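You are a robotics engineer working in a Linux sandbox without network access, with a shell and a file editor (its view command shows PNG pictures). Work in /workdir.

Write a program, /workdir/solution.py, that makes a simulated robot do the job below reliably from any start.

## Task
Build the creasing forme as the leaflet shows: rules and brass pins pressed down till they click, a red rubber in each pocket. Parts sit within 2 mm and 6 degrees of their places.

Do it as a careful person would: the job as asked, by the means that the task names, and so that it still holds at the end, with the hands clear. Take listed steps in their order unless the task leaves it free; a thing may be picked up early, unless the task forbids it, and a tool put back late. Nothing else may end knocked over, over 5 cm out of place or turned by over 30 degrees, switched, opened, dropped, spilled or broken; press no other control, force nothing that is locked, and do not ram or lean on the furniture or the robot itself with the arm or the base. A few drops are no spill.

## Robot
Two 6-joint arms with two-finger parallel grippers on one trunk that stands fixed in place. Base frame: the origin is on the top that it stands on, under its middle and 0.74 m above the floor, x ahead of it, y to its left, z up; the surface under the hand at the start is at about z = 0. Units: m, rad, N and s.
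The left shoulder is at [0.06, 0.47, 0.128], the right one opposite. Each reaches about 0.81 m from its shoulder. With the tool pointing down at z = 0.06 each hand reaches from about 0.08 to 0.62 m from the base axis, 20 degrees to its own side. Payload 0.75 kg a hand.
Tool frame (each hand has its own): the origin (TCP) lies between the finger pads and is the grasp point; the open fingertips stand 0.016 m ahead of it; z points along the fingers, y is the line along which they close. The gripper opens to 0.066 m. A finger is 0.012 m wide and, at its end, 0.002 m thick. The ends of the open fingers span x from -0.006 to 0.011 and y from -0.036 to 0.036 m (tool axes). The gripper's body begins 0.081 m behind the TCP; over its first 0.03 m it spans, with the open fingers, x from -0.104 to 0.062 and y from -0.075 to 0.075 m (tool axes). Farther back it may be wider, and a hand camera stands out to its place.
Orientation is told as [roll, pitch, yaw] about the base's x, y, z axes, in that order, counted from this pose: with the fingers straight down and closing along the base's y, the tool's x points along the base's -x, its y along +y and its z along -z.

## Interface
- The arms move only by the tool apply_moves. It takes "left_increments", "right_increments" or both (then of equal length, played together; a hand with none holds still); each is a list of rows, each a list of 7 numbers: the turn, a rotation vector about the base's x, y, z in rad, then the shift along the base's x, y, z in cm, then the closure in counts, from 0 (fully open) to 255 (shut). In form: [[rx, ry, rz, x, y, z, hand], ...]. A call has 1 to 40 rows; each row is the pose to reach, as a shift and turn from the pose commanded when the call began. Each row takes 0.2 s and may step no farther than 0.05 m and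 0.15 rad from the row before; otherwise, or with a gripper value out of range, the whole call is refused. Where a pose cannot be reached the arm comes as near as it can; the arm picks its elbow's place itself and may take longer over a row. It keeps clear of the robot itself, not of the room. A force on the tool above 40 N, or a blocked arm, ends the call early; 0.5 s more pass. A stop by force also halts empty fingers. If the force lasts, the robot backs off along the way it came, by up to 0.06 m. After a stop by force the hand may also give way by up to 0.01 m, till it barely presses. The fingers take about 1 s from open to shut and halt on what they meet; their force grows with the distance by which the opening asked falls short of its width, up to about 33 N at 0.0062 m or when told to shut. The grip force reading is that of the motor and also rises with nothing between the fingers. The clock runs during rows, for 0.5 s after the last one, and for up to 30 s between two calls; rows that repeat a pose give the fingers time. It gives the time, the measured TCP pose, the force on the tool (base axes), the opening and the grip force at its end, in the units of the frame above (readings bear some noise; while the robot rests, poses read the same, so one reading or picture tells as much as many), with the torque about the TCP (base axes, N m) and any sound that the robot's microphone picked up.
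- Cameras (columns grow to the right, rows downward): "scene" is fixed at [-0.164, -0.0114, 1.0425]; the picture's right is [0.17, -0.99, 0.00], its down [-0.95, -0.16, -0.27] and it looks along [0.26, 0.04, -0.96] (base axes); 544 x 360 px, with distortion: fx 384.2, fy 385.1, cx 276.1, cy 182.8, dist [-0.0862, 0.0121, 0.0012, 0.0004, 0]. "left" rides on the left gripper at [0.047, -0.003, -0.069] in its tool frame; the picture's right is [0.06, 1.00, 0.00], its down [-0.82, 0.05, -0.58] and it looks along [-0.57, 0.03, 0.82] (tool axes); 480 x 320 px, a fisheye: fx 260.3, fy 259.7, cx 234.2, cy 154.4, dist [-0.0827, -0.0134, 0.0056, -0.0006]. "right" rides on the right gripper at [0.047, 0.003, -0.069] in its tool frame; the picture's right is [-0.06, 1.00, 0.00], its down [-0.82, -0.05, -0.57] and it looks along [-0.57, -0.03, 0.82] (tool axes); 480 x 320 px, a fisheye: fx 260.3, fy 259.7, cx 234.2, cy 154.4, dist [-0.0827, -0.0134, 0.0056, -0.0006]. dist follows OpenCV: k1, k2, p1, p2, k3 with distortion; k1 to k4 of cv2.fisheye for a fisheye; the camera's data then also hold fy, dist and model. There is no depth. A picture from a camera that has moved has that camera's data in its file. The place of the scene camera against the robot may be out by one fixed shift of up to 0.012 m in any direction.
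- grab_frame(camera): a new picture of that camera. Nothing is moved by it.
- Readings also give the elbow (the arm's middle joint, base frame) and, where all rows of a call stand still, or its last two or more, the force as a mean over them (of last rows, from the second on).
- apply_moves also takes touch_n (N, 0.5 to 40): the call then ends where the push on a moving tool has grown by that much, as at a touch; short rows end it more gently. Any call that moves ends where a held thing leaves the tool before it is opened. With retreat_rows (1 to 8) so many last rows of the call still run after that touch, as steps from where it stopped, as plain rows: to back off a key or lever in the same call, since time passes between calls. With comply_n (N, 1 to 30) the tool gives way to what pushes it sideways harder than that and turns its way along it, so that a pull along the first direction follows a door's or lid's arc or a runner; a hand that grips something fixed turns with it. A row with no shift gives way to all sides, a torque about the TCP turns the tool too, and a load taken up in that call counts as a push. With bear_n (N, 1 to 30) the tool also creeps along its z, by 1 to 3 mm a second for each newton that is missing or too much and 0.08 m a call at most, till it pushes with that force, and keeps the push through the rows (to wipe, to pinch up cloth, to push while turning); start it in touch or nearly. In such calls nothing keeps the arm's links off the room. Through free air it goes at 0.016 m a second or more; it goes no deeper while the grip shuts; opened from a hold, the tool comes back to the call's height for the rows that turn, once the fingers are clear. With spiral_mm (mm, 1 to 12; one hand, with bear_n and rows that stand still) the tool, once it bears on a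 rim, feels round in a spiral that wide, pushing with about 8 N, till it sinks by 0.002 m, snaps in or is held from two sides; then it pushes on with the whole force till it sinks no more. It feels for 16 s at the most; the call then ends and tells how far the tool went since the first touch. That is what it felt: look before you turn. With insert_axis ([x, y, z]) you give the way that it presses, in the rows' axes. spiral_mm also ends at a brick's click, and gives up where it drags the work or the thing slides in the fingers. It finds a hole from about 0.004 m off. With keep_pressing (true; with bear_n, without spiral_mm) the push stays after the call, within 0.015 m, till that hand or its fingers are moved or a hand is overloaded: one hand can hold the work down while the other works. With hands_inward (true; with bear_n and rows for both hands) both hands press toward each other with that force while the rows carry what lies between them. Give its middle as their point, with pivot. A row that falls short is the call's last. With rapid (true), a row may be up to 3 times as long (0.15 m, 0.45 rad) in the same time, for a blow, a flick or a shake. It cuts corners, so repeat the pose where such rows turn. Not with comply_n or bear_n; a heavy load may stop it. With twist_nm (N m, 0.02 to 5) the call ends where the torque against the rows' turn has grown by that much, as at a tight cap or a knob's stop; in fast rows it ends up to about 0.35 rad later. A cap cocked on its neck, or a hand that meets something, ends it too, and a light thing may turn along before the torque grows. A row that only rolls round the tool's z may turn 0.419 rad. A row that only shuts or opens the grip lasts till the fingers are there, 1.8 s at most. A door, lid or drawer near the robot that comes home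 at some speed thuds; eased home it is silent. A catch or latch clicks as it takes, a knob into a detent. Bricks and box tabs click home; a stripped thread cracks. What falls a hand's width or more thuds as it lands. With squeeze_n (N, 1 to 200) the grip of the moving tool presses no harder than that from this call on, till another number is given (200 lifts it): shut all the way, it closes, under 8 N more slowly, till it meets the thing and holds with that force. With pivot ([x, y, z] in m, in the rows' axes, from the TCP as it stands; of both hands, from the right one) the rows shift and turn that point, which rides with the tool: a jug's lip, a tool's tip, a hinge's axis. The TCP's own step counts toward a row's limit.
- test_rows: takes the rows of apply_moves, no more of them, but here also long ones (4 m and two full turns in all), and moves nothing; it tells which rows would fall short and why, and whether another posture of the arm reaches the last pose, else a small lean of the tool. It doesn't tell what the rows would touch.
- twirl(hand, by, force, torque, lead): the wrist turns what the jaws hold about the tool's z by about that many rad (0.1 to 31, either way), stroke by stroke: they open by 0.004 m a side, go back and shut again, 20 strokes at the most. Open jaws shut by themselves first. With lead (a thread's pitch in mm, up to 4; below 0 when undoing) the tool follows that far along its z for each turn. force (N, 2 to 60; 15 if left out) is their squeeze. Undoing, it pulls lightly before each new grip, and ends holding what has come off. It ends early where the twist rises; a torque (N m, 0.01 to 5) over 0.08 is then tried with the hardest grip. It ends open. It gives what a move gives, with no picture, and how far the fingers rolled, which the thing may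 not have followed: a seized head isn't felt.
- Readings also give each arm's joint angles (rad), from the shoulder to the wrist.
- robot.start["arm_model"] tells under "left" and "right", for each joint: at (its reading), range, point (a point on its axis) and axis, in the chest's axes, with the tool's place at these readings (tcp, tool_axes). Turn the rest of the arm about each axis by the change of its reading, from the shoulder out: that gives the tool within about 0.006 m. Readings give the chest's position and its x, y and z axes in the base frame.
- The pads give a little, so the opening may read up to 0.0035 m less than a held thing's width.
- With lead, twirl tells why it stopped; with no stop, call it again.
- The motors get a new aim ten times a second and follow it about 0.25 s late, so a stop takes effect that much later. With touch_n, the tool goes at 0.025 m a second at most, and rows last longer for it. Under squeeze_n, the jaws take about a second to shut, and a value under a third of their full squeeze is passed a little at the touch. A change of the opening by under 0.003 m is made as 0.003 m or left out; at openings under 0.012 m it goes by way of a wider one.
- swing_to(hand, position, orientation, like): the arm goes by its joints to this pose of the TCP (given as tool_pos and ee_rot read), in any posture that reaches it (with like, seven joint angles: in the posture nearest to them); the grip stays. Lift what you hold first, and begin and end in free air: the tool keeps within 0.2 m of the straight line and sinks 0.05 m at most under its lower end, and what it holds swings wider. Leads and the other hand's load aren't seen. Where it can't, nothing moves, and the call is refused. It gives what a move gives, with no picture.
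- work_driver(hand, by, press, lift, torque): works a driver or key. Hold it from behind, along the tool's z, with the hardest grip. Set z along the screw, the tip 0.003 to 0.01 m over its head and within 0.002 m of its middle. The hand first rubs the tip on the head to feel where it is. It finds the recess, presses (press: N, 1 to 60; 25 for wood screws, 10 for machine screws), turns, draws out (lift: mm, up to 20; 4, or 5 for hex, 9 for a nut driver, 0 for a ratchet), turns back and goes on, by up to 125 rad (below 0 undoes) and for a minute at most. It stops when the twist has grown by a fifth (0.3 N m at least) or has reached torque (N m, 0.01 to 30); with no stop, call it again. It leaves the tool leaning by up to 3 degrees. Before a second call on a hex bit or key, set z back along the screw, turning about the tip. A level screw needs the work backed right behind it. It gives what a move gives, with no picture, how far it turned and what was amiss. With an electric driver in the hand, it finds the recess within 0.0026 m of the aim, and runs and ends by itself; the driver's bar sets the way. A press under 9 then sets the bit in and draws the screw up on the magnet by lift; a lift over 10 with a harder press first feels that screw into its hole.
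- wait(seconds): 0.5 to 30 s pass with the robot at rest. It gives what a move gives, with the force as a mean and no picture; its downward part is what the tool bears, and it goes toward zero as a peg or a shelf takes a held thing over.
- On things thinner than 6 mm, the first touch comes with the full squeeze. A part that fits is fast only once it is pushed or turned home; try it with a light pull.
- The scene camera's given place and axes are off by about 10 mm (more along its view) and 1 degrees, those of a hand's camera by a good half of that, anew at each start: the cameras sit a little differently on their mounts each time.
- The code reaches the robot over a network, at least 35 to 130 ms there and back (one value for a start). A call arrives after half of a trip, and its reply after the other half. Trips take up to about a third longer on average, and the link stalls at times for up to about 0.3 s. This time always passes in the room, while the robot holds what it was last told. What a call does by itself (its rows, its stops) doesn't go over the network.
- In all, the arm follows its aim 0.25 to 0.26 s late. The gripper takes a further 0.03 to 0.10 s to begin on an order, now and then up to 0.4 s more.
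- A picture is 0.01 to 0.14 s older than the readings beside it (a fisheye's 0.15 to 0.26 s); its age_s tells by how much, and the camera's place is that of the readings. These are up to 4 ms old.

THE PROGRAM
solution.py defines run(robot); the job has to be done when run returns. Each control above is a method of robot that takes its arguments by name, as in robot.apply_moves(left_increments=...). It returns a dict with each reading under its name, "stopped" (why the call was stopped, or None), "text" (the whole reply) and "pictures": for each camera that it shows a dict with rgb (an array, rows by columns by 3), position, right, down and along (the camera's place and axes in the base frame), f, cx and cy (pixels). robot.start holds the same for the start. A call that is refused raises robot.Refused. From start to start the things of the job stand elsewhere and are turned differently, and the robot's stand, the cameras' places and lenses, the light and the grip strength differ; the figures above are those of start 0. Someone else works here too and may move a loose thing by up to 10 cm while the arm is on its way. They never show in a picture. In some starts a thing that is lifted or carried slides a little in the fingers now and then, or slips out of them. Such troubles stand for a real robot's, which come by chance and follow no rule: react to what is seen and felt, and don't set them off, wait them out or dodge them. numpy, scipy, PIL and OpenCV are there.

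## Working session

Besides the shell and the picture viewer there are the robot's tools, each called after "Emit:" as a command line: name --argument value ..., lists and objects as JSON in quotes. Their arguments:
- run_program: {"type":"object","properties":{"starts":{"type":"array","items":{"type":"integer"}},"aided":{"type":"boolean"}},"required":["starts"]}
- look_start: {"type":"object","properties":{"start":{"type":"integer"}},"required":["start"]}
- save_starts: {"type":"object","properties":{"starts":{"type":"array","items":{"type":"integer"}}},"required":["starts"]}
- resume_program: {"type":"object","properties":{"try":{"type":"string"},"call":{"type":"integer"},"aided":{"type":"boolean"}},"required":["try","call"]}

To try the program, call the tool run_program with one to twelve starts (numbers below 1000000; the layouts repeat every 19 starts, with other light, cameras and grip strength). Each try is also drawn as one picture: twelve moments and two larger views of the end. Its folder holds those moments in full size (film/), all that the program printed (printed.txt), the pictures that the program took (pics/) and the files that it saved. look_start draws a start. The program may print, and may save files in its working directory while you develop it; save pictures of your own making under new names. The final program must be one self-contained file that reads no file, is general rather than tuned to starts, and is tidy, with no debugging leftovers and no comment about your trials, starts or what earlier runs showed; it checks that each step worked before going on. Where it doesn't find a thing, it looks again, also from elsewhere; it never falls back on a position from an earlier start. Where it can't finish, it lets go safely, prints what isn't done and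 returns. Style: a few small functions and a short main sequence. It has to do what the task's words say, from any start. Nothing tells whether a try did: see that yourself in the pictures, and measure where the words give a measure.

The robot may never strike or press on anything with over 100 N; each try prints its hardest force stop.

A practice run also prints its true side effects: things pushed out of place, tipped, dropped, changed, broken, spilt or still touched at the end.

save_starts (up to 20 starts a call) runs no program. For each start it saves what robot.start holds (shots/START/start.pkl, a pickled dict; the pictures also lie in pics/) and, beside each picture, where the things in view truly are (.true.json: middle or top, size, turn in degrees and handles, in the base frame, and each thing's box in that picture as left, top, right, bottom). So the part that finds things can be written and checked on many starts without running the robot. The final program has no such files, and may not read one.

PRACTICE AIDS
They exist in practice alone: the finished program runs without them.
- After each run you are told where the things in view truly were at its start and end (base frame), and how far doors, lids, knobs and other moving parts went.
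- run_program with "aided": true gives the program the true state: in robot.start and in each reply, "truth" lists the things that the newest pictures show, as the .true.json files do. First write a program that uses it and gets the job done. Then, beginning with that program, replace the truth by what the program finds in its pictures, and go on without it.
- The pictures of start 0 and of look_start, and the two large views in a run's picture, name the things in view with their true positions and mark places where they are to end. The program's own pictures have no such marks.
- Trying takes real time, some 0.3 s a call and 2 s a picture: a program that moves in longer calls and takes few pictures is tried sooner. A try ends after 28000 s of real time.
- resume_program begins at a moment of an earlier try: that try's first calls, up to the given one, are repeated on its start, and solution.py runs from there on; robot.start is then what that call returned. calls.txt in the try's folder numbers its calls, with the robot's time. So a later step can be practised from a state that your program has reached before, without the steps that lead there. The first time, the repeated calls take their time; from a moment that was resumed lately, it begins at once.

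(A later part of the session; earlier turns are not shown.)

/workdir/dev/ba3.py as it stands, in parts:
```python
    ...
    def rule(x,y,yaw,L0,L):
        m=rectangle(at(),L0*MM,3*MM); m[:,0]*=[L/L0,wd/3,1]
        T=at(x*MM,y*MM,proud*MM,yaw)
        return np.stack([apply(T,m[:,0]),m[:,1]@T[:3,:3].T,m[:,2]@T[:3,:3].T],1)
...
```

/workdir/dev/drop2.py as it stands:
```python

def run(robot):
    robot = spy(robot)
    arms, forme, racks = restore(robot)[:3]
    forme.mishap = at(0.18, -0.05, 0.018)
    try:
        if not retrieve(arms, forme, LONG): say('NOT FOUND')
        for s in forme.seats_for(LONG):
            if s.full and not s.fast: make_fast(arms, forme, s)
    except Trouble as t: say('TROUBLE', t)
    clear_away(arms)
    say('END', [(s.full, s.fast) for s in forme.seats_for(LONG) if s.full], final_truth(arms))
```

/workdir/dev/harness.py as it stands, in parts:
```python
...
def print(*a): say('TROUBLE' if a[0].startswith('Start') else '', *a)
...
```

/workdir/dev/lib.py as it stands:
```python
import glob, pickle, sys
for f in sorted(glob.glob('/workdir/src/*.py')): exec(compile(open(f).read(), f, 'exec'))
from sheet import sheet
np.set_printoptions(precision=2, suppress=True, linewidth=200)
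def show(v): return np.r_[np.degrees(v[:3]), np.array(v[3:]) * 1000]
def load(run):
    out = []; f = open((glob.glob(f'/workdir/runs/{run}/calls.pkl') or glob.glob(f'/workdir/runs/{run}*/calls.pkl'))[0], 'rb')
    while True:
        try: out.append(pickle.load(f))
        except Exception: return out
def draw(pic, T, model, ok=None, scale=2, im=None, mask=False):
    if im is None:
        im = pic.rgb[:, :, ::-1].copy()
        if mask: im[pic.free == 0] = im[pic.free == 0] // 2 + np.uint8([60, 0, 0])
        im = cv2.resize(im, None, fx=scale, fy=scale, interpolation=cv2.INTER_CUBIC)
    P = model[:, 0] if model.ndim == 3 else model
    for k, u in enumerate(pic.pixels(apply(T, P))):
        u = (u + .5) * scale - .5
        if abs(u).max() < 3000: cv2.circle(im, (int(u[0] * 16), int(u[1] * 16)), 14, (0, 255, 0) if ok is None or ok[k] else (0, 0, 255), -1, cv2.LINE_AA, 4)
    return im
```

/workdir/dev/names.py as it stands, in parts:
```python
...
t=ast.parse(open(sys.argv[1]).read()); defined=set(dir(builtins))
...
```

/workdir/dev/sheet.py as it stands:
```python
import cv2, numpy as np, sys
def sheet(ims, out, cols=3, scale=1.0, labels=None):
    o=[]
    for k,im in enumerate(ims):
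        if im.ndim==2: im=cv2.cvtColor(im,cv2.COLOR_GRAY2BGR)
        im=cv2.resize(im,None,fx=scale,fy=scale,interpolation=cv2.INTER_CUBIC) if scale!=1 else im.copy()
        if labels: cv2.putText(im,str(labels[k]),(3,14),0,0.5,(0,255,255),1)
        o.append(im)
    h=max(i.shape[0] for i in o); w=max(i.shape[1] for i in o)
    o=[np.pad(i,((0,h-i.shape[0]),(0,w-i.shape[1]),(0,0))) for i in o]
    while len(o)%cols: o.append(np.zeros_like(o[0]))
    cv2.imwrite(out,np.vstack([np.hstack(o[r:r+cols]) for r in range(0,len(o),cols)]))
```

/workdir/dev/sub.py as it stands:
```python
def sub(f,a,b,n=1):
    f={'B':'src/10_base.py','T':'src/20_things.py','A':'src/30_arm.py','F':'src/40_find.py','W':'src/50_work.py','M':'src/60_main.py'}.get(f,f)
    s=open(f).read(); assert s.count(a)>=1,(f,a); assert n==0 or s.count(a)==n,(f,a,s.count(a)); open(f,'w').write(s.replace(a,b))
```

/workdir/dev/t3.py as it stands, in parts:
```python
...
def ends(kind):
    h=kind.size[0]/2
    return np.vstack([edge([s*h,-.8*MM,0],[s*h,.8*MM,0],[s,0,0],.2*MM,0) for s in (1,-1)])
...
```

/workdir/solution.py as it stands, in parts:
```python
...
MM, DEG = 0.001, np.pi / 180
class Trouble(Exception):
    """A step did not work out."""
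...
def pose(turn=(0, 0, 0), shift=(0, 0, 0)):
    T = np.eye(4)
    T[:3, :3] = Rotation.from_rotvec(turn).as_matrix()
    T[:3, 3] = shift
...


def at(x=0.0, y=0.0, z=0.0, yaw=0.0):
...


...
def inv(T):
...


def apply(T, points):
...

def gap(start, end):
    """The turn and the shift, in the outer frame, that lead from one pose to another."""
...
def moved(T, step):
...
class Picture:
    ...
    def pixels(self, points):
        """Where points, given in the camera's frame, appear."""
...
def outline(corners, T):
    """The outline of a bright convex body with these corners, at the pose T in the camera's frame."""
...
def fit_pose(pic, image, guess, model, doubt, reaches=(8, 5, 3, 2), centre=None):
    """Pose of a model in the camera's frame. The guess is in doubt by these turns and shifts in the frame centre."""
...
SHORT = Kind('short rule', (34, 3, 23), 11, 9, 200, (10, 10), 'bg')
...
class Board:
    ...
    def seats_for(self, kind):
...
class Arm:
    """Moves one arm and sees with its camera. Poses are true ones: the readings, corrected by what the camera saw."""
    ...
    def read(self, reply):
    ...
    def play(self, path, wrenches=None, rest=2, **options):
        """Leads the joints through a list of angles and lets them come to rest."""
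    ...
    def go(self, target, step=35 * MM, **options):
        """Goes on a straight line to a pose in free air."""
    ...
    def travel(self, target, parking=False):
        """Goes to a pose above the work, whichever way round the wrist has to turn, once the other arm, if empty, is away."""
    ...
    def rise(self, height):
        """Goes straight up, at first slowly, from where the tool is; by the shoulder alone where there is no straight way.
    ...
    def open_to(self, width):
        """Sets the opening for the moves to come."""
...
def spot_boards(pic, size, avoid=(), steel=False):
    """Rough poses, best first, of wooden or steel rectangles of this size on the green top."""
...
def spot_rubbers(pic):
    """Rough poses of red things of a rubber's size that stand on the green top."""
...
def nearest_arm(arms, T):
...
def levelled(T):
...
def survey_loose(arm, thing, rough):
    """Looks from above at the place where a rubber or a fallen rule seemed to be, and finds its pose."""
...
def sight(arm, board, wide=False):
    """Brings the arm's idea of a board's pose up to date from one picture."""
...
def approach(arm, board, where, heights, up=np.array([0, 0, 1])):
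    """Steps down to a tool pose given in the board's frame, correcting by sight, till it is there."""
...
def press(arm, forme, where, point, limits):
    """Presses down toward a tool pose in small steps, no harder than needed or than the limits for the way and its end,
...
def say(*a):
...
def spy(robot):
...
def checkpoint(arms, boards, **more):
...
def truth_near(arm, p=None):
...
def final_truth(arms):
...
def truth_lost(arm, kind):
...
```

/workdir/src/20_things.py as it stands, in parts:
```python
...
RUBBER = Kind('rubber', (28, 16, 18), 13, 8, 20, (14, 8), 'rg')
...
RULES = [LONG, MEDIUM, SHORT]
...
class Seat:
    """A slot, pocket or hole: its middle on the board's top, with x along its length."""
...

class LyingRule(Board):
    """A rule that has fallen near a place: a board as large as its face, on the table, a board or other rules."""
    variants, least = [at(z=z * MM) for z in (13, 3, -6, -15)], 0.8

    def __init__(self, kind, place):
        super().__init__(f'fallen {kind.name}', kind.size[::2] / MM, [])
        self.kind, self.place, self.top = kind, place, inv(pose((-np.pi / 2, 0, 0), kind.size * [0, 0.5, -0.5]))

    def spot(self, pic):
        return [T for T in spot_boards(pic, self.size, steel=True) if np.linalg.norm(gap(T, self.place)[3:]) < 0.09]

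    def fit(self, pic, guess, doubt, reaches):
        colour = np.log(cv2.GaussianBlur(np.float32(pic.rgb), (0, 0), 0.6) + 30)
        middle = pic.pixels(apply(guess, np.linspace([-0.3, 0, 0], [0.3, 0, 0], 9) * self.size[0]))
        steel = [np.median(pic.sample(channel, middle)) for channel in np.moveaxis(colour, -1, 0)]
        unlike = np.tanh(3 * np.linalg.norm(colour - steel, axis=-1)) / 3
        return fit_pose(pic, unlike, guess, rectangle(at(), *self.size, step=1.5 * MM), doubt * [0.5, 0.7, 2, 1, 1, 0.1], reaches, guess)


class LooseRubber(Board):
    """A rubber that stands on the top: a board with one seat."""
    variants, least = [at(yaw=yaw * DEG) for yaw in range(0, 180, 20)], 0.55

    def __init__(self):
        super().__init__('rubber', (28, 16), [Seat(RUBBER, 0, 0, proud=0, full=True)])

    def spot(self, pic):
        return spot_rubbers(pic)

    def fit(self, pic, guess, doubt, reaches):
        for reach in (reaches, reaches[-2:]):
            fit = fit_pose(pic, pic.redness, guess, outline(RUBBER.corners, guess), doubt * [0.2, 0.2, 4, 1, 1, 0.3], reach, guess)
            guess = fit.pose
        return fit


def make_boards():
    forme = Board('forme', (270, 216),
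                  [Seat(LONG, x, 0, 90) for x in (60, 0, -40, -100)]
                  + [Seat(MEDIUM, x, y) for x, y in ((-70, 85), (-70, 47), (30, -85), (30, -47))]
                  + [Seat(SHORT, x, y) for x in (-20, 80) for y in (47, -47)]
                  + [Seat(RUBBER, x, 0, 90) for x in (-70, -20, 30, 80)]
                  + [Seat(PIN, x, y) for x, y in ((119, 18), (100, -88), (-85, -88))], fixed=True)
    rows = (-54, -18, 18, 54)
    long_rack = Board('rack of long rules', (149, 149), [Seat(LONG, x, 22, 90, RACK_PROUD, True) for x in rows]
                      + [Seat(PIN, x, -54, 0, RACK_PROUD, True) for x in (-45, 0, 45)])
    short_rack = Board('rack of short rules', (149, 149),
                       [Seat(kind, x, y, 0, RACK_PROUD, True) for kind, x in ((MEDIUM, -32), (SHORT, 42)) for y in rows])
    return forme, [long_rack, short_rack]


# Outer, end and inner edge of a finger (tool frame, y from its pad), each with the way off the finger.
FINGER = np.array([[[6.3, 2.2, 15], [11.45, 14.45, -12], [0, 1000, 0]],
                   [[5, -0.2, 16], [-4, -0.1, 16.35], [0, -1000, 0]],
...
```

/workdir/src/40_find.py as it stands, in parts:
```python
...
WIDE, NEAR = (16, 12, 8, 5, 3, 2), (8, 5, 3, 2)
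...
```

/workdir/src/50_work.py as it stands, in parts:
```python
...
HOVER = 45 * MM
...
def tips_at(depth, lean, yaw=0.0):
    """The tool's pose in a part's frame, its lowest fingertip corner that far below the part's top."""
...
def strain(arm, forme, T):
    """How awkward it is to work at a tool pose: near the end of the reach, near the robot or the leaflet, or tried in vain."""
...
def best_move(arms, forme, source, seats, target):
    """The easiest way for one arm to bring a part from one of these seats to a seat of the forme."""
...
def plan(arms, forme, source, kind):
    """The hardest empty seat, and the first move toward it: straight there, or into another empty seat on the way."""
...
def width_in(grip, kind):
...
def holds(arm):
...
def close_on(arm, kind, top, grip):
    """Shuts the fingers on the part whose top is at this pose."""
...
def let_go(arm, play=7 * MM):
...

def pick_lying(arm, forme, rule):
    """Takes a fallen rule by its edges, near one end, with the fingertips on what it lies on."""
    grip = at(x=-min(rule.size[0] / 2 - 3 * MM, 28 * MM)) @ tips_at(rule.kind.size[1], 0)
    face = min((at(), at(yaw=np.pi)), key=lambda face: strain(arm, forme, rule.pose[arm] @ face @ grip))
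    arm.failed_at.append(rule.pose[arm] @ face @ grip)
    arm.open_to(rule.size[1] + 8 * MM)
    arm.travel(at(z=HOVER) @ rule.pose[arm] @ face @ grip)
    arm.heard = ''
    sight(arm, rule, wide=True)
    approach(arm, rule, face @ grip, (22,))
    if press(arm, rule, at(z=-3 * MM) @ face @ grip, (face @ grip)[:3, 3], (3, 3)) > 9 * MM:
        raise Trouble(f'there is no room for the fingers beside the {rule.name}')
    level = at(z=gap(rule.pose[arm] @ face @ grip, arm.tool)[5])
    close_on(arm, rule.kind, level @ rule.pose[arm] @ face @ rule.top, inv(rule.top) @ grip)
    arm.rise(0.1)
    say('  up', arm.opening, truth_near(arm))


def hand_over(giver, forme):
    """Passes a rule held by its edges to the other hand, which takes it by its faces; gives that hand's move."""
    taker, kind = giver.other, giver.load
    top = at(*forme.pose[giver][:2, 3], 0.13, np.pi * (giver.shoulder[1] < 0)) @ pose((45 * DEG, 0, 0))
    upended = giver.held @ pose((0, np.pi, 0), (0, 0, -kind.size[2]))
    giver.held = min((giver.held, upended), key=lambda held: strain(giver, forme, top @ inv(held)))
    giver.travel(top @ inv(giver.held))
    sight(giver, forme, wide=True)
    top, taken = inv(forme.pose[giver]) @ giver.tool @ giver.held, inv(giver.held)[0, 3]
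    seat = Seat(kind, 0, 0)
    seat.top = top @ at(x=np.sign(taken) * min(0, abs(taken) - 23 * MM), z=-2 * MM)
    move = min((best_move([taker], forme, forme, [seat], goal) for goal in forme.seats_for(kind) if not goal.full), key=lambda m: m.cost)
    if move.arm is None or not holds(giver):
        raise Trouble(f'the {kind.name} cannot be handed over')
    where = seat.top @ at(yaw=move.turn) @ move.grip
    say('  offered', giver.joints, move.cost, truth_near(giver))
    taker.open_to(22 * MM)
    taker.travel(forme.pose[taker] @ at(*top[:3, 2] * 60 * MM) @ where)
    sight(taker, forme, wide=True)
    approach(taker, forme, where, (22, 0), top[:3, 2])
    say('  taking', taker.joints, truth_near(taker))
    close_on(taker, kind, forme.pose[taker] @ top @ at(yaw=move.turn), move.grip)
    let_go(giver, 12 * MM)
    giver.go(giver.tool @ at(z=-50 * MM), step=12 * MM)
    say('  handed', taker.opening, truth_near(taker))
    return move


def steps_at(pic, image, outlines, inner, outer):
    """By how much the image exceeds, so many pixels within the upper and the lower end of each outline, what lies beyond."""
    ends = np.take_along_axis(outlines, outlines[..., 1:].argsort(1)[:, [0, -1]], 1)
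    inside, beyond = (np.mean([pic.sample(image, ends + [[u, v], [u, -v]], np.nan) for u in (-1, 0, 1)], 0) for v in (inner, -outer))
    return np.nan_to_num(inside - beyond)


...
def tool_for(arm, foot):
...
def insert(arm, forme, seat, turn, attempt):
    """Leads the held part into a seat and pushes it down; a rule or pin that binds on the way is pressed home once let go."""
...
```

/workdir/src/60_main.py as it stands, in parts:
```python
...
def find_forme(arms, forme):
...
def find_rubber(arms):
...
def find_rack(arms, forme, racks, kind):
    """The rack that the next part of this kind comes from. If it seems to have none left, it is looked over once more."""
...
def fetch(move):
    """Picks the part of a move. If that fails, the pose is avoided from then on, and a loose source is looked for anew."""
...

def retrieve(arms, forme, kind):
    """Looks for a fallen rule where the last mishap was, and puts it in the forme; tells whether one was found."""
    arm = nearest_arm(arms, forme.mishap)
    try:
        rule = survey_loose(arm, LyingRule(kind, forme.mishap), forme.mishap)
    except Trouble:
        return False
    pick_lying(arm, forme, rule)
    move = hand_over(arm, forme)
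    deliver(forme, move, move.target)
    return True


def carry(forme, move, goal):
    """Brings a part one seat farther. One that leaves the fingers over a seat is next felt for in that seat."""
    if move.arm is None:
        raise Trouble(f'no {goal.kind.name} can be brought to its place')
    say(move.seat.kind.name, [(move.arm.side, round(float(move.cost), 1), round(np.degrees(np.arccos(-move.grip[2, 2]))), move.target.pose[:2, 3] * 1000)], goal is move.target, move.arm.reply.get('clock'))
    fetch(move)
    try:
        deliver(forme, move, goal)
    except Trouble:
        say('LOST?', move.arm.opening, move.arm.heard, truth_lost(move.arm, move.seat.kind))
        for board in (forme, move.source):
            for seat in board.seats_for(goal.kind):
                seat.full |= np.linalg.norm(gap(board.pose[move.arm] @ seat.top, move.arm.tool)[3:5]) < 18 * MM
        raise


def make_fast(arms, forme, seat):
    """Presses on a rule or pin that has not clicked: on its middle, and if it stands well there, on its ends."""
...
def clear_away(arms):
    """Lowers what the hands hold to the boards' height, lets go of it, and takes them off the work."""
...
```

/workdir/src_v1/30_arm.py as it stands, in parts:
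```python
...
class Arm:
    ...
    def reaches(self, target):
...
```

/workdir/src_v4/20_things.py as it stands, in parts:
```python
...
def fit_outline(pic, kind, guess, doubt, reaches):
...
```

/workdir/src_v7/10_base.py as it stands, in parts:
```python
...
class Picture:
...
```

View /workdir/v/a.png

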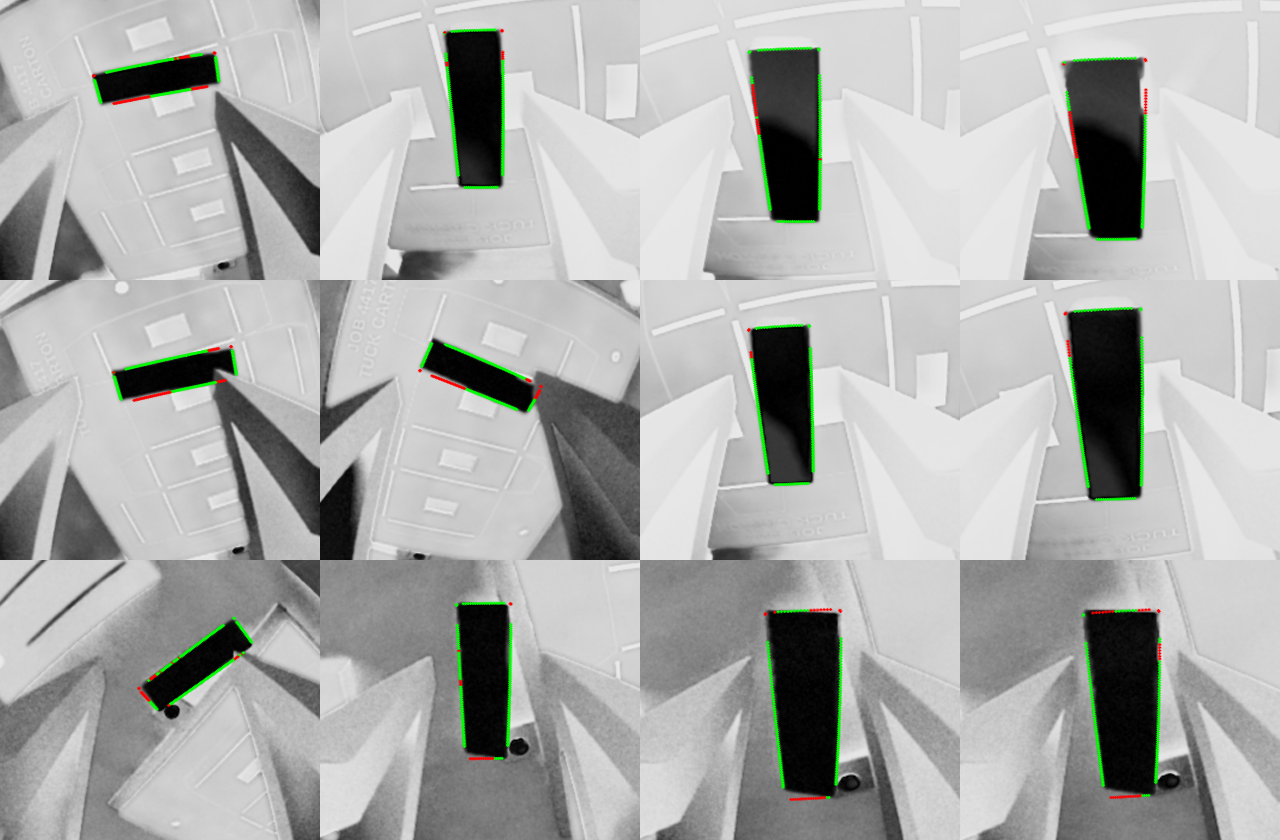

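```bash
cd /workdir && python3 - <<'EOF'
import re
p='/workdir/src/20_things.py'; s=open(p).read()
a=s.index('class LyingRule(Board):'); b=s.index('def make_boards():')
s=s[:a]+'''class LooseRubber(Board):
    """A rubber that stands on the top: a board with one seat, known by its outline."""
    corners, freedom, least = RUBBER.corners, [0.2, 0.2, 4, 1, 1, 0.3], 0.55
    variants = [at(yaw=yaw * DEG) for yaw in range(0, 180, 20)]

    def __init__(self):
        super().__init__('rubber', (28, 16), [Seat(RUBBER, 0, 0, proud=0, full=True)])

    def spot(self, pic):
        return spot_rubbers(pic)

    def fit(self, pic, guess, doubt, reaches):
        return fit_outline(pic, pic.redness, guess, self.corners, doubt * self.freedom, reaches)


class LyingRule(Board):
    """A rule that has fallen near a place: a board as large as its face, known by its outline."""
    freedom, least, variants = [0.7, 1, 2, 1, 1, 1.5], 0.65, [at(z=3 * MM), at(z=-14 * MM)]

    def __init__(self, kind, place):
        super().__init__(f'fallen {kind.name}', kind.size[::2] / MM, [])
        self.kind, self.place, self.top = kind, place, inv(pose((-np.pi / 2, 0, 0), kind.size * [0, 0.5, -0.5]))

    def spot(self, pic):
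        return [T for T in spot_boards(pic, self.size, steel=True) if np.linalg.norm(gap(T, self.place)[3:]) < 0.09]

    def fit(self, pic, guess, doubt, reaches):
        middle = pic.pixels(apply(guess, np.linspace([-0.3, 0, 0], [0.3, 0, 0], 9) * self.size[0]))
        change = np.array([channel - np.median(pic.sample(channel, middle)) for channel in pic.log_colour()])
        steely = -np.tanh(7 * change.std(0) + 1.6 * np.maximum(-change.mean(0) - 0.6, 0)) / 3
        return fit_outline(pic, steely, guess, apply(self.top, self.kind.corners), doubt * self.freedom, reaches)


'''+s[b:]
s=s.replace('''    corners, freedom, least = RUBBER.corners, [0.2, 0.2, 4, 1, 1, 0.3], 0.55
    variants = [at(yaw=yaw * DEG) for yaw in range(0, 180, 20)]
''','''    least, variants = 0.55, [at(yaw=yaw * DEG) for yaw in range(0, 180, 20)]
''').replace("self.corners, doubt * self.freedom, reaches)","RUBBER.corners, doubt * [0.2, 0.2, 4, 1, 1, 0.3], reaches)")
s=s.replace("freedom, least, variants = [0.7, 1, 2, 1, 1, 1.5], 0.65,","least, variants = 0.65,").replace("doubt * self.freedom","doubt * [0.7, 1, 2, 1, 1, 1.5]")
open(p,'w').write(s)
EOF
PYTHONPATH=dev python3 - <<'EOF'
from sub import sub
sub('B', '''def doubt_of(''', '''def fit_outline(pic, image, guess, corners, doubt, reaches):
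    """Pose of a bright convex body, whose outline is drawn anew once it is roughly found."""
    for reach in (reaches, reaches[-2:]):
        fit = fit_pose(pic, image, guess, outline(corners, guess), doubt, reach, guess)
        guess = fit.pose
    return fit


def doubt_of(''')
sub('B', '''    def sample(self''', '''    def log_colour(self):
        return np.moveaxis(np.log(cv2.GaussianBlur(np.float32(self.rgb), (0, 0), 0.6) + 10), -1, 0)

    def sample(self''')
sub('W', "    colour = np.moveaxis(np.log(cv2.GaussianBlur(np.float32(pic.rgb), (0, 0), 0.6) + 10), -1, 0)\n", "    colour = pic.log_colour()\n")
sub('W', '''    approach(arm, rule, face @ grip, (22,))
    if press(arm, rule, at(z=-3 * MM) @ face @ grip, (face @ grip)[:3, 3], (3, 3)) > 9 * MM:
        raise Trouble(f'there is no room for the fingers beside the {rule.name}')
    level = at(z=gap(rule.pose[arm] @ face @ grip, arm.tool)[5])
''', '''    approach(arm, rule, face @ grip, (24, 14))
    press(arm, rule, at(z=-5 * MM) @ face @ grip, (face @ grip)[:3, 3], (3, 3))
    level = at(z=gap(rule.pose[arm] @ face @ grip, arm.tool)[5])
''')
sub('W', "rule.size[0] / 2 - 3 * MM", "rule.size[0] / 2 - 4 * MM")
EOF
dev/mk.sh dev/st.py dev/drop2.py && sed -i 's/giver.held = min((giver.held, upended)/giver.held = max((giver.held, upended)/' solution.py; python3 dev/names.py solution.py
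```

```text
undefined set()
unused {'__getattr__', '_tm', '_', 'truth_all'}
```

Emit:
resume_program --try "038_start775" --call 50 --aided true

```text
start 775: the program ran to its end; ended at 269 s after 141 calls; force stops 1, the hardest at 42 N; side effects: none; picture: runs/041_start775/film.png
truly, at the start (base frame, m): ejection rubber middle [0.082, -0.154, 0.009], turned -43.0 degrees; ejection rubber middle [0.044, -0.208, 0.009], turned -118.0 degrees; ejection rubber middle [0.042, -0.247, 0.009], turned -93.0 degrees; ejection rubber middle [0.126, -0.305, 0.009], turned -96.0 degrees; long creasing rule middle [0.307, 0.283, 0.022], turned -94.0 degrees; long creasing rule middle [0.305, 0.247, 0.022], turned -94.0 degrees; long creasing rule middle [0.302, 0.211, 0.022], turned -94.0 degrees; long creasing rule middle [0.299, 0.175, 0.022], turned -94.0 degrees; medium creasing rule middle [0.206, -0.204, 0.022], turned -78.0 degrees; medium creasing rule middle [0.241, -0.196, 0.022], turned -78.0 degrees; medium creasing rule middle [0.276, -0.189, 0.022], turned -78.0 degrees; medium creasing rule middle [0.311, -0.182, 0.022], turned -78.0 degrees; short creasing rule middle [0.221, -0.276, 0.022], turned -78.0 degrees; short creasing rule middle [0.256, -0.269, 0.022], turned -78.0 degrees; short creasing rule middle [0.291, -0.262, 0.022], turned -78.0 degrees; short creasing rule middle [0.326, -0.254, 0.022], turned -78.0 degrees
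truly, at the end (base frame, m): ejection rubber middle [0.082, -0.154, 0.009], turned -43.0 degrees; ejection rubber middle [0.044, -0.208, 0.009], turned -118.0 degrees; ejection rubber middle [0.042, -0.247, 0.009], turned -93.0 degrees; ejection rubber middle [0.126, -0.305, 0.009], turned -96.0 degrees; long creasing rule middle [0.307, 0.283, 0.022], turned -94.0 degrees; long creasing rule middle [0.305, 0.247, 0.022], turned -94.0 degrees; long creasing rule middle [0.302, 0.211, 0.022], turned -94.0 degrees; long creasing rule middle [0.175, 0.11, 0.017], turned -90.0 degrees; medium creasing rule middle [0.206, -0.204, 0.022], turned -78.0 degrees; medium creasing rule middle [0.241, -0.196, 0.022], turned -78.0 degrees; medium creasing rule middle [0.276, -0.189, 0.022], turned -78.0 degrees; medium creasing rule middle [0.311, -0.182, 0.022], turned -78.0 degrees; short creasing rule middle [0.221, -0.276, 0.022], turned -78.0 degrees; short creasing rule middle [0.256, -0.269, 0.022], turned -78.0 degrees; short creasing rule middle [0.291, -0.262, 0.022], turned -78.0 degrees; short creasing rule middle [0.326, -0.254, 0.022], turned -78.0 degrees
```

```bash
cd /workdir && cat runs/041*/out.txt | grep -v -E "stage|sight forme" | cut -c1-150 | head -60
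```

```text
fallen long rule 120 0.78 [ -0.41   0.75  -5.14 175.43 -33.29  18.14]
      sight fallen long rule 156 0.90 [ 0.1  -0.3   1.77 -1.87  0.45 -3.51]
      sight fallen long rule 164 0.94 [-0.11 -0.17  0.03 -0.31  0.25 -0.14]
      sight fallen long rule 168 0.97 [ 0.07 -0.26 -0.18  0.06  0.27 -0.38]
      push 1.5 high 18.6 [0.8, 3.3, 6.4]  -
      sight fallen long rule 161 0.93 [-0.11 -0.74  0.4  -0.16 -0.1  -0.79]
      push 1.5 high 13.7 [0.6, 1.7, 4.5]  -
      sight fallen long rule 157 0.90 [ 0.02  0.63 -0.2   0.62  0.09  1.33]
      push 1.5 high 9.2 [-0.2, 3.7, 4.4]  -
      sight fallen long rule 157 0.90 [ 0.17  0.15  0.13 -0.9   0.1  -0.29]
      push 1.5 high 5.2 [0.3, 2.9, 5.1]  -
      push 3.1 high 4.9 [-5.3, -18.2, 7.6]  -
  pushed 3.1 left 4.9  -
  closed long rule [ 0.07 -0.01 -0.13 -0.47 -0.05 -0.03] opening 0.0223
  up 0.0223 -
  offered [ 1.17  0.11  1.96  0.69  0.44 -2.54] 2.624683377172616 long c [0.179, 0.003, 0.125] y-89 t134 [0.116, 0.135] dz11.9
  taking [1.2  0.04 2.03 0.75 0.39 0.66] long c [0.179, 0.003, 0.126] y-89 t134 [0.116, 0.136] dz11.7
  closed long rule [-0.15 -0.06  0.24  0.86 -0.49 -1.39] opening 0.0017
  handed 0.0017 long c [0.179, 0.003, 0.126] y-90 t134 [0.116, 0.135] dz12.5
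  tamp [-0.1  -0.07  0.01 -0.77 -0.12 -0.33] long c [0.176, 0.118, 0.029] y-90 t180 [0.017, 0.04] dz17.2
  hold 0.202 1.4 0.0 long c [0.177, 0.117, 0.051] y-90 t180 [0.039, 0.063] dz18.2
  off [ 0.   -0.01  0.   -0.56  0.   -1.71]
  enter 0 4 [-1  1] q2 2.11 miss
      push 1.5 high 10.3 [1.7, 10.8, 2.3]  long c [0.175, 0.11, 0.027] y-90 t180 [0.015, 0.039] dz17.7
      push 1.5 high 8.0 [-2.9, 11.2, -0.1]  long c [0.175, 0.11, 0.025] y-90 t180 [0.013, 0.036] dz17.0
      push 1.5 high 5.5 [-1.4, 1.3, 3.7]  long c [0.175, 0.11, 0.022] y-90 t180 [0.01, 0.034] dz17.9
      push 5.5 high 3.2 [-0.6, 0.3, 4.6]  long c [0.175, 0.11, 0.021] y-90 t180 [0.009, 0.032] dz16.6
      push 5.5 high -0.2 [0.5, -2.7, 8.8]  long c [0.175, 0.11, 0.017] y-90 t180 [0.005, 0.029] dz17.3
      push 8.7 high -0.2 [-0.4, -1.4, 12.5]  long c [0.175, 0.11, 0.017] y-90 t180 [0.005, 0.029] dz17.3
      push 13.2 high -0.2 [0.6, -3.3, 13.1]  long c [0.175, 0.11, 0.017] y-90 t180 [0.005, 0.029] dz17.3
      push 19.5 high -0.2 [1.4, -4.7, 18.5]  long c [0.175, 0.11, 0.017] y-90 t180 [0.005, 0.029] dz17.3
  pushed 19.5 left -0.2  long c [0.175, 0.11, 0.017] y-90 t180 [0.005, 0.029] dz17.3
  placed 0  long c [0.175, 0.11, 0.017] y-90 t180 [0.005, 0.028] dz62.1
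  home 0 left
      push 1.5 high 11.7 [-2.5, 10.1, -0.4]  long c [0.175, 0.11, 0.017] y-90 t180 [0.005, 0.028] dz40.0
      push 1.5 high 8.3 [0.6, -2.5, 4.3]  long c [0.175, 0.11, 0.017] y-90 t180 [0.005, 0.028] dz36.6
      push 1.5 high 5.9 [0.3, -1.8, 5.8]  long c [0.175, 0.11, 0.017] y-90 t180 [0.005, 0.028] dz33.9
      push 1.5 high 4.8 [-0.7, -1.0, 6.3]  long c [0.175, 0.11, 0.017] y-90 t180 [0.005, 0.028] dz32.7
      push 5.5 high 2.8 [-0.2, -1.6, 5.7]  long c [0.175, 0.11, 0.017] y-90 t180 [0.005, 0.028] dz30.7
      push 5.5 high 0.7 [1.4, -6.5, 16.4]  long c [0.175, 0.11, 0.017] y-90 t178 [0.005, 0.028] dz28.6
      push 8.7 high 0.7 [-1.8, 11.3, 7.7]  long c [0.175, 0.11, 0.017] y-90 t178 [0.005, 0.028] dz28.6
      push 13.2 high 0.7 [-0.1, 3.1, 17.4]  long c [0.175, 0.11, 0.017] y-90 t178 [0.005, 0.028] dz28.6
      push 19.5 high 0.7 [-3.2, 6.8, 16.0]  long c [0.175, 0.11, 0.017] y-90 t178 [0.005, 0.028] dz28.6
      push 28.2 high 0.7 [0.7, -1.7, 29.8]  long c [0.175, 0.11, 0.017] y-90 t178 [0.005, 0.028] dz28.6
      push 40.5 high 0.6 [0.9, -2.4, 32.5]  long c [0.175, 0.11, 0.017] y-90 t178 [0.005, 0.028] dz28.5
  pushed 40.5 left 0.6  long c [0.175, 0.11, 0.017] y-90 t178 [0.005, 0.028] dz28.5
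  home 0.35 left
      push 1.5 high 13.0 [-5.4, 10.9, -0.7]  -
      push 1.5 high 9.7 [0.5, -1.3, 6.1]  -
      push 1.5 high 7.4 [-0.6, -1.6, 5.2]  -
      push 1.5 high 4.0 [-2.2, 1.4, 3.2]  long c [0.175, 0.11, 0.017] y-90 t180 [0.005, 0.028] dz31.5
      push 5.5 high 0.8 [2.5, -4.4, 10.9]  long c [0.175, 0.11, 0.017] y-90 t178 [0.005, 0.028] dz28.2
      push 8.7 high 0.8 [0.3, -3.2, 16.9]  long c [0.175, 0.11, 0.017] y-90 t178 [0.005, 0.028] dz28.2
      push 13.2 high 1.0 [2.1, -4.1, 20.3]  long c [0.175, 0.11, 0.017] y-90 t178 [0.005, 0.028] dz28.5
      push 19.5 high 1.0 [1.8, -7.8, 26.6]  long c [0.175, 0.11, 0.017] y-90 t178 [0.005, 0.028] dz28.5
      push 28.2 high 0.8 [0.9, -6.9, 31.3]  long c [0.175, 0.11, 0.017] y-90 t178 [0.005, 0.028] dz28.2
    * 238.4 stopped in row 3 (left hand): the force on the tool passed its limit at 42 N (the readings are from after the stop); the commanded pose is
  failed stopped in row 3 (left hand): the force on the tool passed its limit at 42 N (the readings are from after the stop); the commanded pose is no
  home -0.35 left
      push 1.5 high 12.7 [-1.1, 8.3, -2.5]  -
```

```bash
cd /workdir && cat > dev/prof.py <<'EOF'
import sys; sys.path.insert(0,'/workdir/dev')
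from lib import *
np.set_printoptions(precision=0,linewidth=220)
ims=[]
for run in sys.argv[1:]:
    L=load(run); k=0
    for name,kw,r in L:
        if name=='grab_frame': d=list(r['pictures'].values())[0]
        if name=='note' and kw['what'] in('loose','sight') and 'fallen' in kw['board'] and k<4:
            kind={x.name:x for x in RULES}[kw['board'][7:]]; k+=1
            pic=Picture(d); rule=LyingRule(kind,at()); T=rule.fit(pic,kw['fit']['pose'],doubt_of(3,6),NEAR).pose
            ys=np.r_[np.arange(-13,-7.9,.5),np.arange(8,13.1,.5)]
            u,v=np.meshgrid(ys,np.arange(-30,30,1.))
            px=pic.pixels(apply(T,np.stack([v,u,0*u],-1)*MM))
            p=np.median(pic.sample(np.float32(pic.rgb[...,2]),px),0)
            print(run[:3],k,np.round((kw['pic']@T)[0,1]),p[:11],p[11:])
            if k in (1,3):
                u,v=np.meshgrid(np.arange(-16,16,.125),np.arange(-48,0,.125))
                px=pic.pixels(apply(T,np.stack([v,u,0*u],-1)*MM)).astype(np.float32)
                ims.append(cv2.remap(pic.rgb[:,:,::-1],px[...,0],px[...,1],cv2.INTER_CUBIC))
cv2.imwrite('/workdir/v/a.png',np.hstack(ims))
EOF
python3 dev/prof.py 041_start775 038_start765
```

```text
041 1 0.0 [ 97.  99. 106. 117. 127. 129. 128. 126. 125. 125. 124.] [127. 127. 126. 124. 120. 113. 103.  88.  70.  63.  63.]
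041 2 0.0 [118. 117. 114. 121. 139. 178. 205. 210. 211. 209. 208.] [174. 172. 175. 191. 215. 223. 193. 141. 109. 103. 105.]
041 3 0.0 [127. 129. 131. 142. 170. 210. 233. 231. 228. 228. 227.] [186. 185. 183. 190. 216. 228. 200. 131. 105. 101. 104.]
041 4 0.0 [119. 117. 120. 126. 157. 201. 232. 235. 233. 232. 231.] [185. 183. 181. 187. 209. 223. 199. 129.  95.  90.  96.]
038 1 -0.0 [ 19.  27.  37.  56.  77.  96. 112. 122. 127. 129. 129.] [130. 130. 130. 130. 130. 127. 117. 104.  88.  72.  62.]
038 2 -0.0 [ 24.  23.  30.  54.  84. 111. 126. 133. 136. 138. 138.] [139. 138. 139. 138. 131. 113.  92.  73.  61.  58.  58.]
038 3 -0.0 [ 25.  23.  25.  51.  90. 115. 127. 127. 128. 127. 128.] [134. 135. 136. 135. 126. 105.  81.  63.  55.  53.  54.]
038 4 -0.0 [ 24.  23.  27.  52.  92. 117. 126. 128. 130. 130. 131.] [138. 139. 139. 139. 131. 108.  83.  64.  55.  54.  54.]
```

View /workdir/v/a.png

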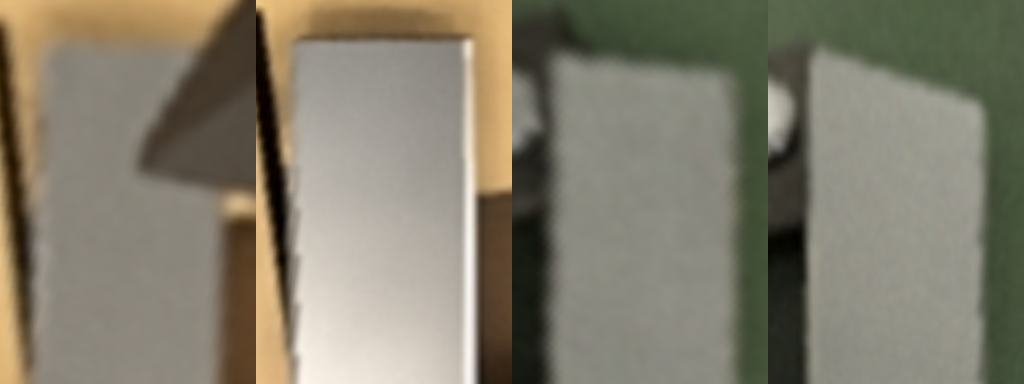

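```bash
cd /workdir && python3 - <<'EOF'
p='/workdir/src/50_work.py'; s=open(p).read()
a=s.index('def pick_lying('); b=s.index('def steps_at(')
s=s[:a]+s[b:]+'''

# ---------------------------------------------------------------- setting a fallen rule upright

def flat_grip(kind, turn):
    """The tool's pose, in the frame of a rule's face, to hold it near one end by the edges, or a short one by the ends."""
    if kind is SHORT:
        return tips_at(kind.size[1], 0, turn + 90 * DEG)
    return at(yaw=turn) @ at(x=-min(kind.size[0] / 2 - 4 * MM, 28 * MM)) @ tips_at(kind.size[1], 0)


def pick_lying(arm, forme, rule):
    """Takes a fallen rule with the fingertips on what it lies on. Another time, it is taken the other way round."""
    grip = min((flat_grip(rule.kind, turn) for turn in (0, np.pi)), key=lambda grip: strain(arm, forme, rule.pose[arm] @ grip))
    arm.failed_at.append(rule.pose[arm] @ grip)
    arm.open_to(width_in(rule.kind.face @ grip, rule.kind) + 9 * MM)
    arm.travel(at(z=HOVER) @ rule.pose[arm] @ grip)
    arm.heard = ''
    sight(arm, rule, wide=True)
    approach(arm, rule, grip, (24, 14))
    press(arm, rule, at(z=-5 * MM) @ grip, grip[:3, 3], (3, 3))
    face = at(z=gap(rule.pose[arm] @ grip, arm.tool)[5]) @ rule.pose[arm]
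    close_on(arm, rule.kind, face @ inv(rule.kind.face), rule.kind.face @ grip)
    arm.rise(0.1)
    say('  up', arm.opening, truth_near(arm))


def offer(giver, forme, facing, ways):
    """Holds a rule out aslant over the forme, in the easiest of these ways, a face toward one arm and the top toward the other."""
    top = at(*forme.pose[giver][:2, 3], 0.13, np.pi * (facing.shoulder[1] < 0)) @ pose((45 * DEG, 0, 0))
    giver.held = min((giver.held @ way for way in ways), key=lambda held: strain(giver, forme, top @ inv(held)))
    giver.travel(top @ inv(giver.held))
    sight(giver, forme, wide=True)
    say('  offered', giver.joints, giver.opening, truth_near(giver))
    if not holds(giver):
        raise Trouble(f'the {giver.load.name} is no longer held')
    return inv(forme.pose[giver]) @ giver.tool @ giver.held


def take_over(taker, forme, top, grip):
    """Takes the rule that the other hand offers, with its top at this pose in the forme's frame."""
    giver, where = taker.other, top @ grip
    taker.open_to(width_in(grip, giver.load) + 16 * MM)
    taker.travel(forme.pose[taker] @ where @ at(z=-60 * MM))
    sight(taker, forme, wide=True)
    approach(taker, forme, where, (22, 0), -where[:3, 2])
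    say('  taking', taker.joints, truth_near(taker))
    close_on(taker, giver.load, forme.pose[taker] @ top, grip)
    let_go(giver, 12 * MM)
    giver.go(giver.tool @ at(z=-50 * MM), step=12 * MM)
    say('  handed', taker.opening, truth_near(taker))


def hand_over(giver, forme):
    """Turns a rule that is held flat the other way up and passes it to the other hand; gives that hand's move to a seat."""
    kind, seat = giver.load, Seat(giver.load, 0, 0)
    seat.top = offer(giver, forme, giver, [pose((0, np.pi, 0), (0, 0, -kind.size[2]))])
    moves = [best_move([giver.other], forme, forme, [seat], target) for target in forme.seats_for(kind) if not target.full]
    move = min(moves, key=lambda move: move.cost)
    if move.arm is None:
        raise Trouble(f'the {kind.name} cannot be handed over')
    take_over(move.arm, forme, seat.top @ at(yaw=move.turn), at(z=-1 * MM) @ move.grip)
    return move


def hand_back(giver, forme):
    """Passes a rule that was just picked from its seat to the other hand, which holds it flat."""
    giver.rise(0.1)
    top = offer(giver, forme, giver.other, [at(), at(yaw=np.pi)])
    grip = giver.load.face @ at(z=-4 * MM) @ flat_grip(giver.load, np.pi * (inv(giver.held)[0, 3] < 0))
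    take_over(giver.other, forme, top, grip)
'''
open(p,'w').write(s)
p='/workdir/src/60_main.py'; s=open(p).read()
a=s.index('def retrieve('); b=s.index('def carry(')
s=s[:a]+s[b:]
open(p,'w').write(s)
EOF
PYTHONPATH=dev python3 - <<'EOF'
from sub import sub
sub('T', '''        self.corners = np.array([[x, y, z] for x in (-0.5, 0.5) for y in (-0.5, 0.5) for z in (0, -1)]) * self.size
''', '''        self.corners = np.array([[x, y, z] for x in (-0.5, 0.5) for y in (-0.5, 0.5) for z in (0, -1)]) * self.size
        self.face = pose((-np.pi / 2, 0, 0), self.size * [0, 0.5, -0.5])
''')
sub('T', "self.kind, self.place, self.top = kind, place, inv(pose((-np.pi / 2, 0, 0), kind.size * [0, 0.5, -0.5]))", "self.kind, self.place = kind, place")
sub('T', "apply(self.top, self.kind.corners)", "apply(inv(self.kind.face), self.kind.corners)")
sub('T', "self.pose, self.anchor, self.mishap = {}, {}, None", "self.pose, self.anchor, self.mishap, self.retrieved = {}, {}, None, None")
sub('M', "    fetch(move)\n    try:", "    if not move.arm.load:\n        fetch(move)\n    try:")
sub('M', '''def next_step(arms, forme, racks, kind):
    """Finds the forme, or sees to a part that stands loose in it, or else brings the next one."""
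    if len(forme.anchor) < len(arms):
        return find_forme(arms, forme)
    seat = next((seat for seat in forme.seats_for(kind) if seat.full and not seat.fast), None)
    if seat is None:
        count = sum(seat.full for board in [forme] + racks for seat in board.seats_for(kind))
        if kind in RULES and count < len(forme.seats_for(kind)) and forme.mishap is not None and retrieve(arms, forme, kind):
            return
        goal, move = plan(arms, forme, find_rubber(arms) if kind is RUBBER else find_rack(arms, forme, racks, kind), kind)
        return carry(forme, move, goal)
    goal = seat if seat.goal.full else seat.goal
    if goal is seat:
        make_fast(arms, forme, seat)
    if not seat.fast:
        carry(forme, best_move(arms, forme, forme, [seat], goal), goal)
''', '''def find_fallen(arms, forme, racks, kind):
    """If a rule of this kind is missing, looks for it where the last mishap was."""
    count = sum(seat.full for board in [forme] + racks for seat in board.seats_for(kind))
    if kind in RULES and count < len(forme.seats_for(kind)) and forme.mishap is not None:
        with suppress(Trouble):
            return survey_loose(nearest_arm(arms, forme.mishap), LyingRule(kind, forme.mishap), forme.mishap)
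    return None


def bring_next(arms, forme, racks, kind):
    """Brings one more part to the forme, a fallen one first."""
    fallen = find_fallen(arms, forme, racks, kind)
    if fallen:
        arm, forme.retrieved = next(iter(fallen.pose)), kind
        pick_lying(arm, forme, fallen)
        move = hand_over(arm, forme)
        goal = move.target
    else:
        goal, move = plan(arms, forme, find_rubber(arms) if kind is RUBBER else find_rack(arms, forme, racks, kind), kind)
    carry(forme, move, goal)


def see_to(arms, forme, seat):
    """Presses a loose part home, or else sets it in anew; a rule that had fallen and goes down but won't click, the other way up."""
    goal = seat if seat.goal.full else seat.goal
    if goal is seat:
        make_fast(arms, forme, seat)
    if seat.fast:
        return
    move = best_move(arms, forme, forme, [seat], goal)
    if move.arm and goal is seat and seat.kind is forme.retrieved and seat.high < 2 * MM:
        fetch(move)
        hand_back(move.arm, forme)
        move = hand_over(move.arm.other, forme)
        goal = move.target
    carry(forme, move, goal)


def next_step(arms, forme, racks, kind):
    """Finds the forme, or sees to a part that stands loose in it, or else brings the next one."""
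    loose = [seat for seat in forme.seats_for(kind) if seat.full and not seat.fast]
    if len(forme.anchor) < len(arms):
        find_forme(arms, forme)
    elif loose:
        see_to(arms, forme, loose[0])
    else:
        bring_next(arms, forme, racks, kind)
''')
EOF
cat > dev/drop.py <<'EOF'

_make_ready = make_ready
DROP = dict(todo=[], rng=None)
def make_ready(arm, forme, beside, grip, anew):
    if DROP['todo'] and arm.load is DROP['todo'][0]:
        kind = DROP['todo'].pop(0); rng = DROP['rng']
        a = arm.tool; b = forme.pose[arm] @ tool_for(arm, beside @ at(z=40 * MM))
        T = moved(a, gap(a, b) * rng.uniform(*SHARE) * [0, 0, 0, 1, 1, 1]); T = moved(T, [0, 0, rng.uniform(-.4, .4), 0, 0, 0])
        arm.travel(T); arm.open_to(7 * MM); arm.play([]); arm.robot.wait(seconds=1); arm.open_to(0); arm.play([])
        p, near = truth_lost(arm, kind); say('DROPPED', kind.name, p, [t for t in near if t[2] > 3])
        raise Trouble('dropped on purpose')
    return _make_ready(arm, forme, beside, grip, anew)

def run(robot):
    robot = spy(robot)
    arms = [Arm(robot, side) for side in ('left', 'right')]
    arms[0].other, arms[1].other = arms[::-1]
    forme, racks = make_boards()
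    DROP.update(todo=list(RULES), rng=np.random.default_rng(int(abs(robot.start['left_tool_pos'][0]) * 1e5)))
    find_forme(arms, forme)
    for kind in RULES:
        for step in range(7):
            checkpoint(arms, [forme] + racks)
            try:
                next_step(arms, forme, racks, kind)
            except Trouble as trouble:
                print(f'Starting afresh: {trouble}.')
                forme.mishap = next((levelled(arm.tool) for arm in arms if arm.load), forme.mishap)
                clear_away(arms)
            if any(s.fast for s in forme.seats_for(kind)): break
        count = sum(seat.full for board in [forme] + racks for seat in board.seats_for(kind))
        say('RESULT', kind.name, step, count, [(s.full, s.fast) for s in forme.seats_for(kind) if s.full])
    clear_away(arms)
    say('END', final_truth(arms))
SHARE = (0.25, 0.95)
EOF
dev/mk.sh dev/drop.py; python3 dev/names.py solution.py
```

```text
undefined {'STATE'}
unused {'__getattr__', '_', '_tm', 'truth_all'}
```

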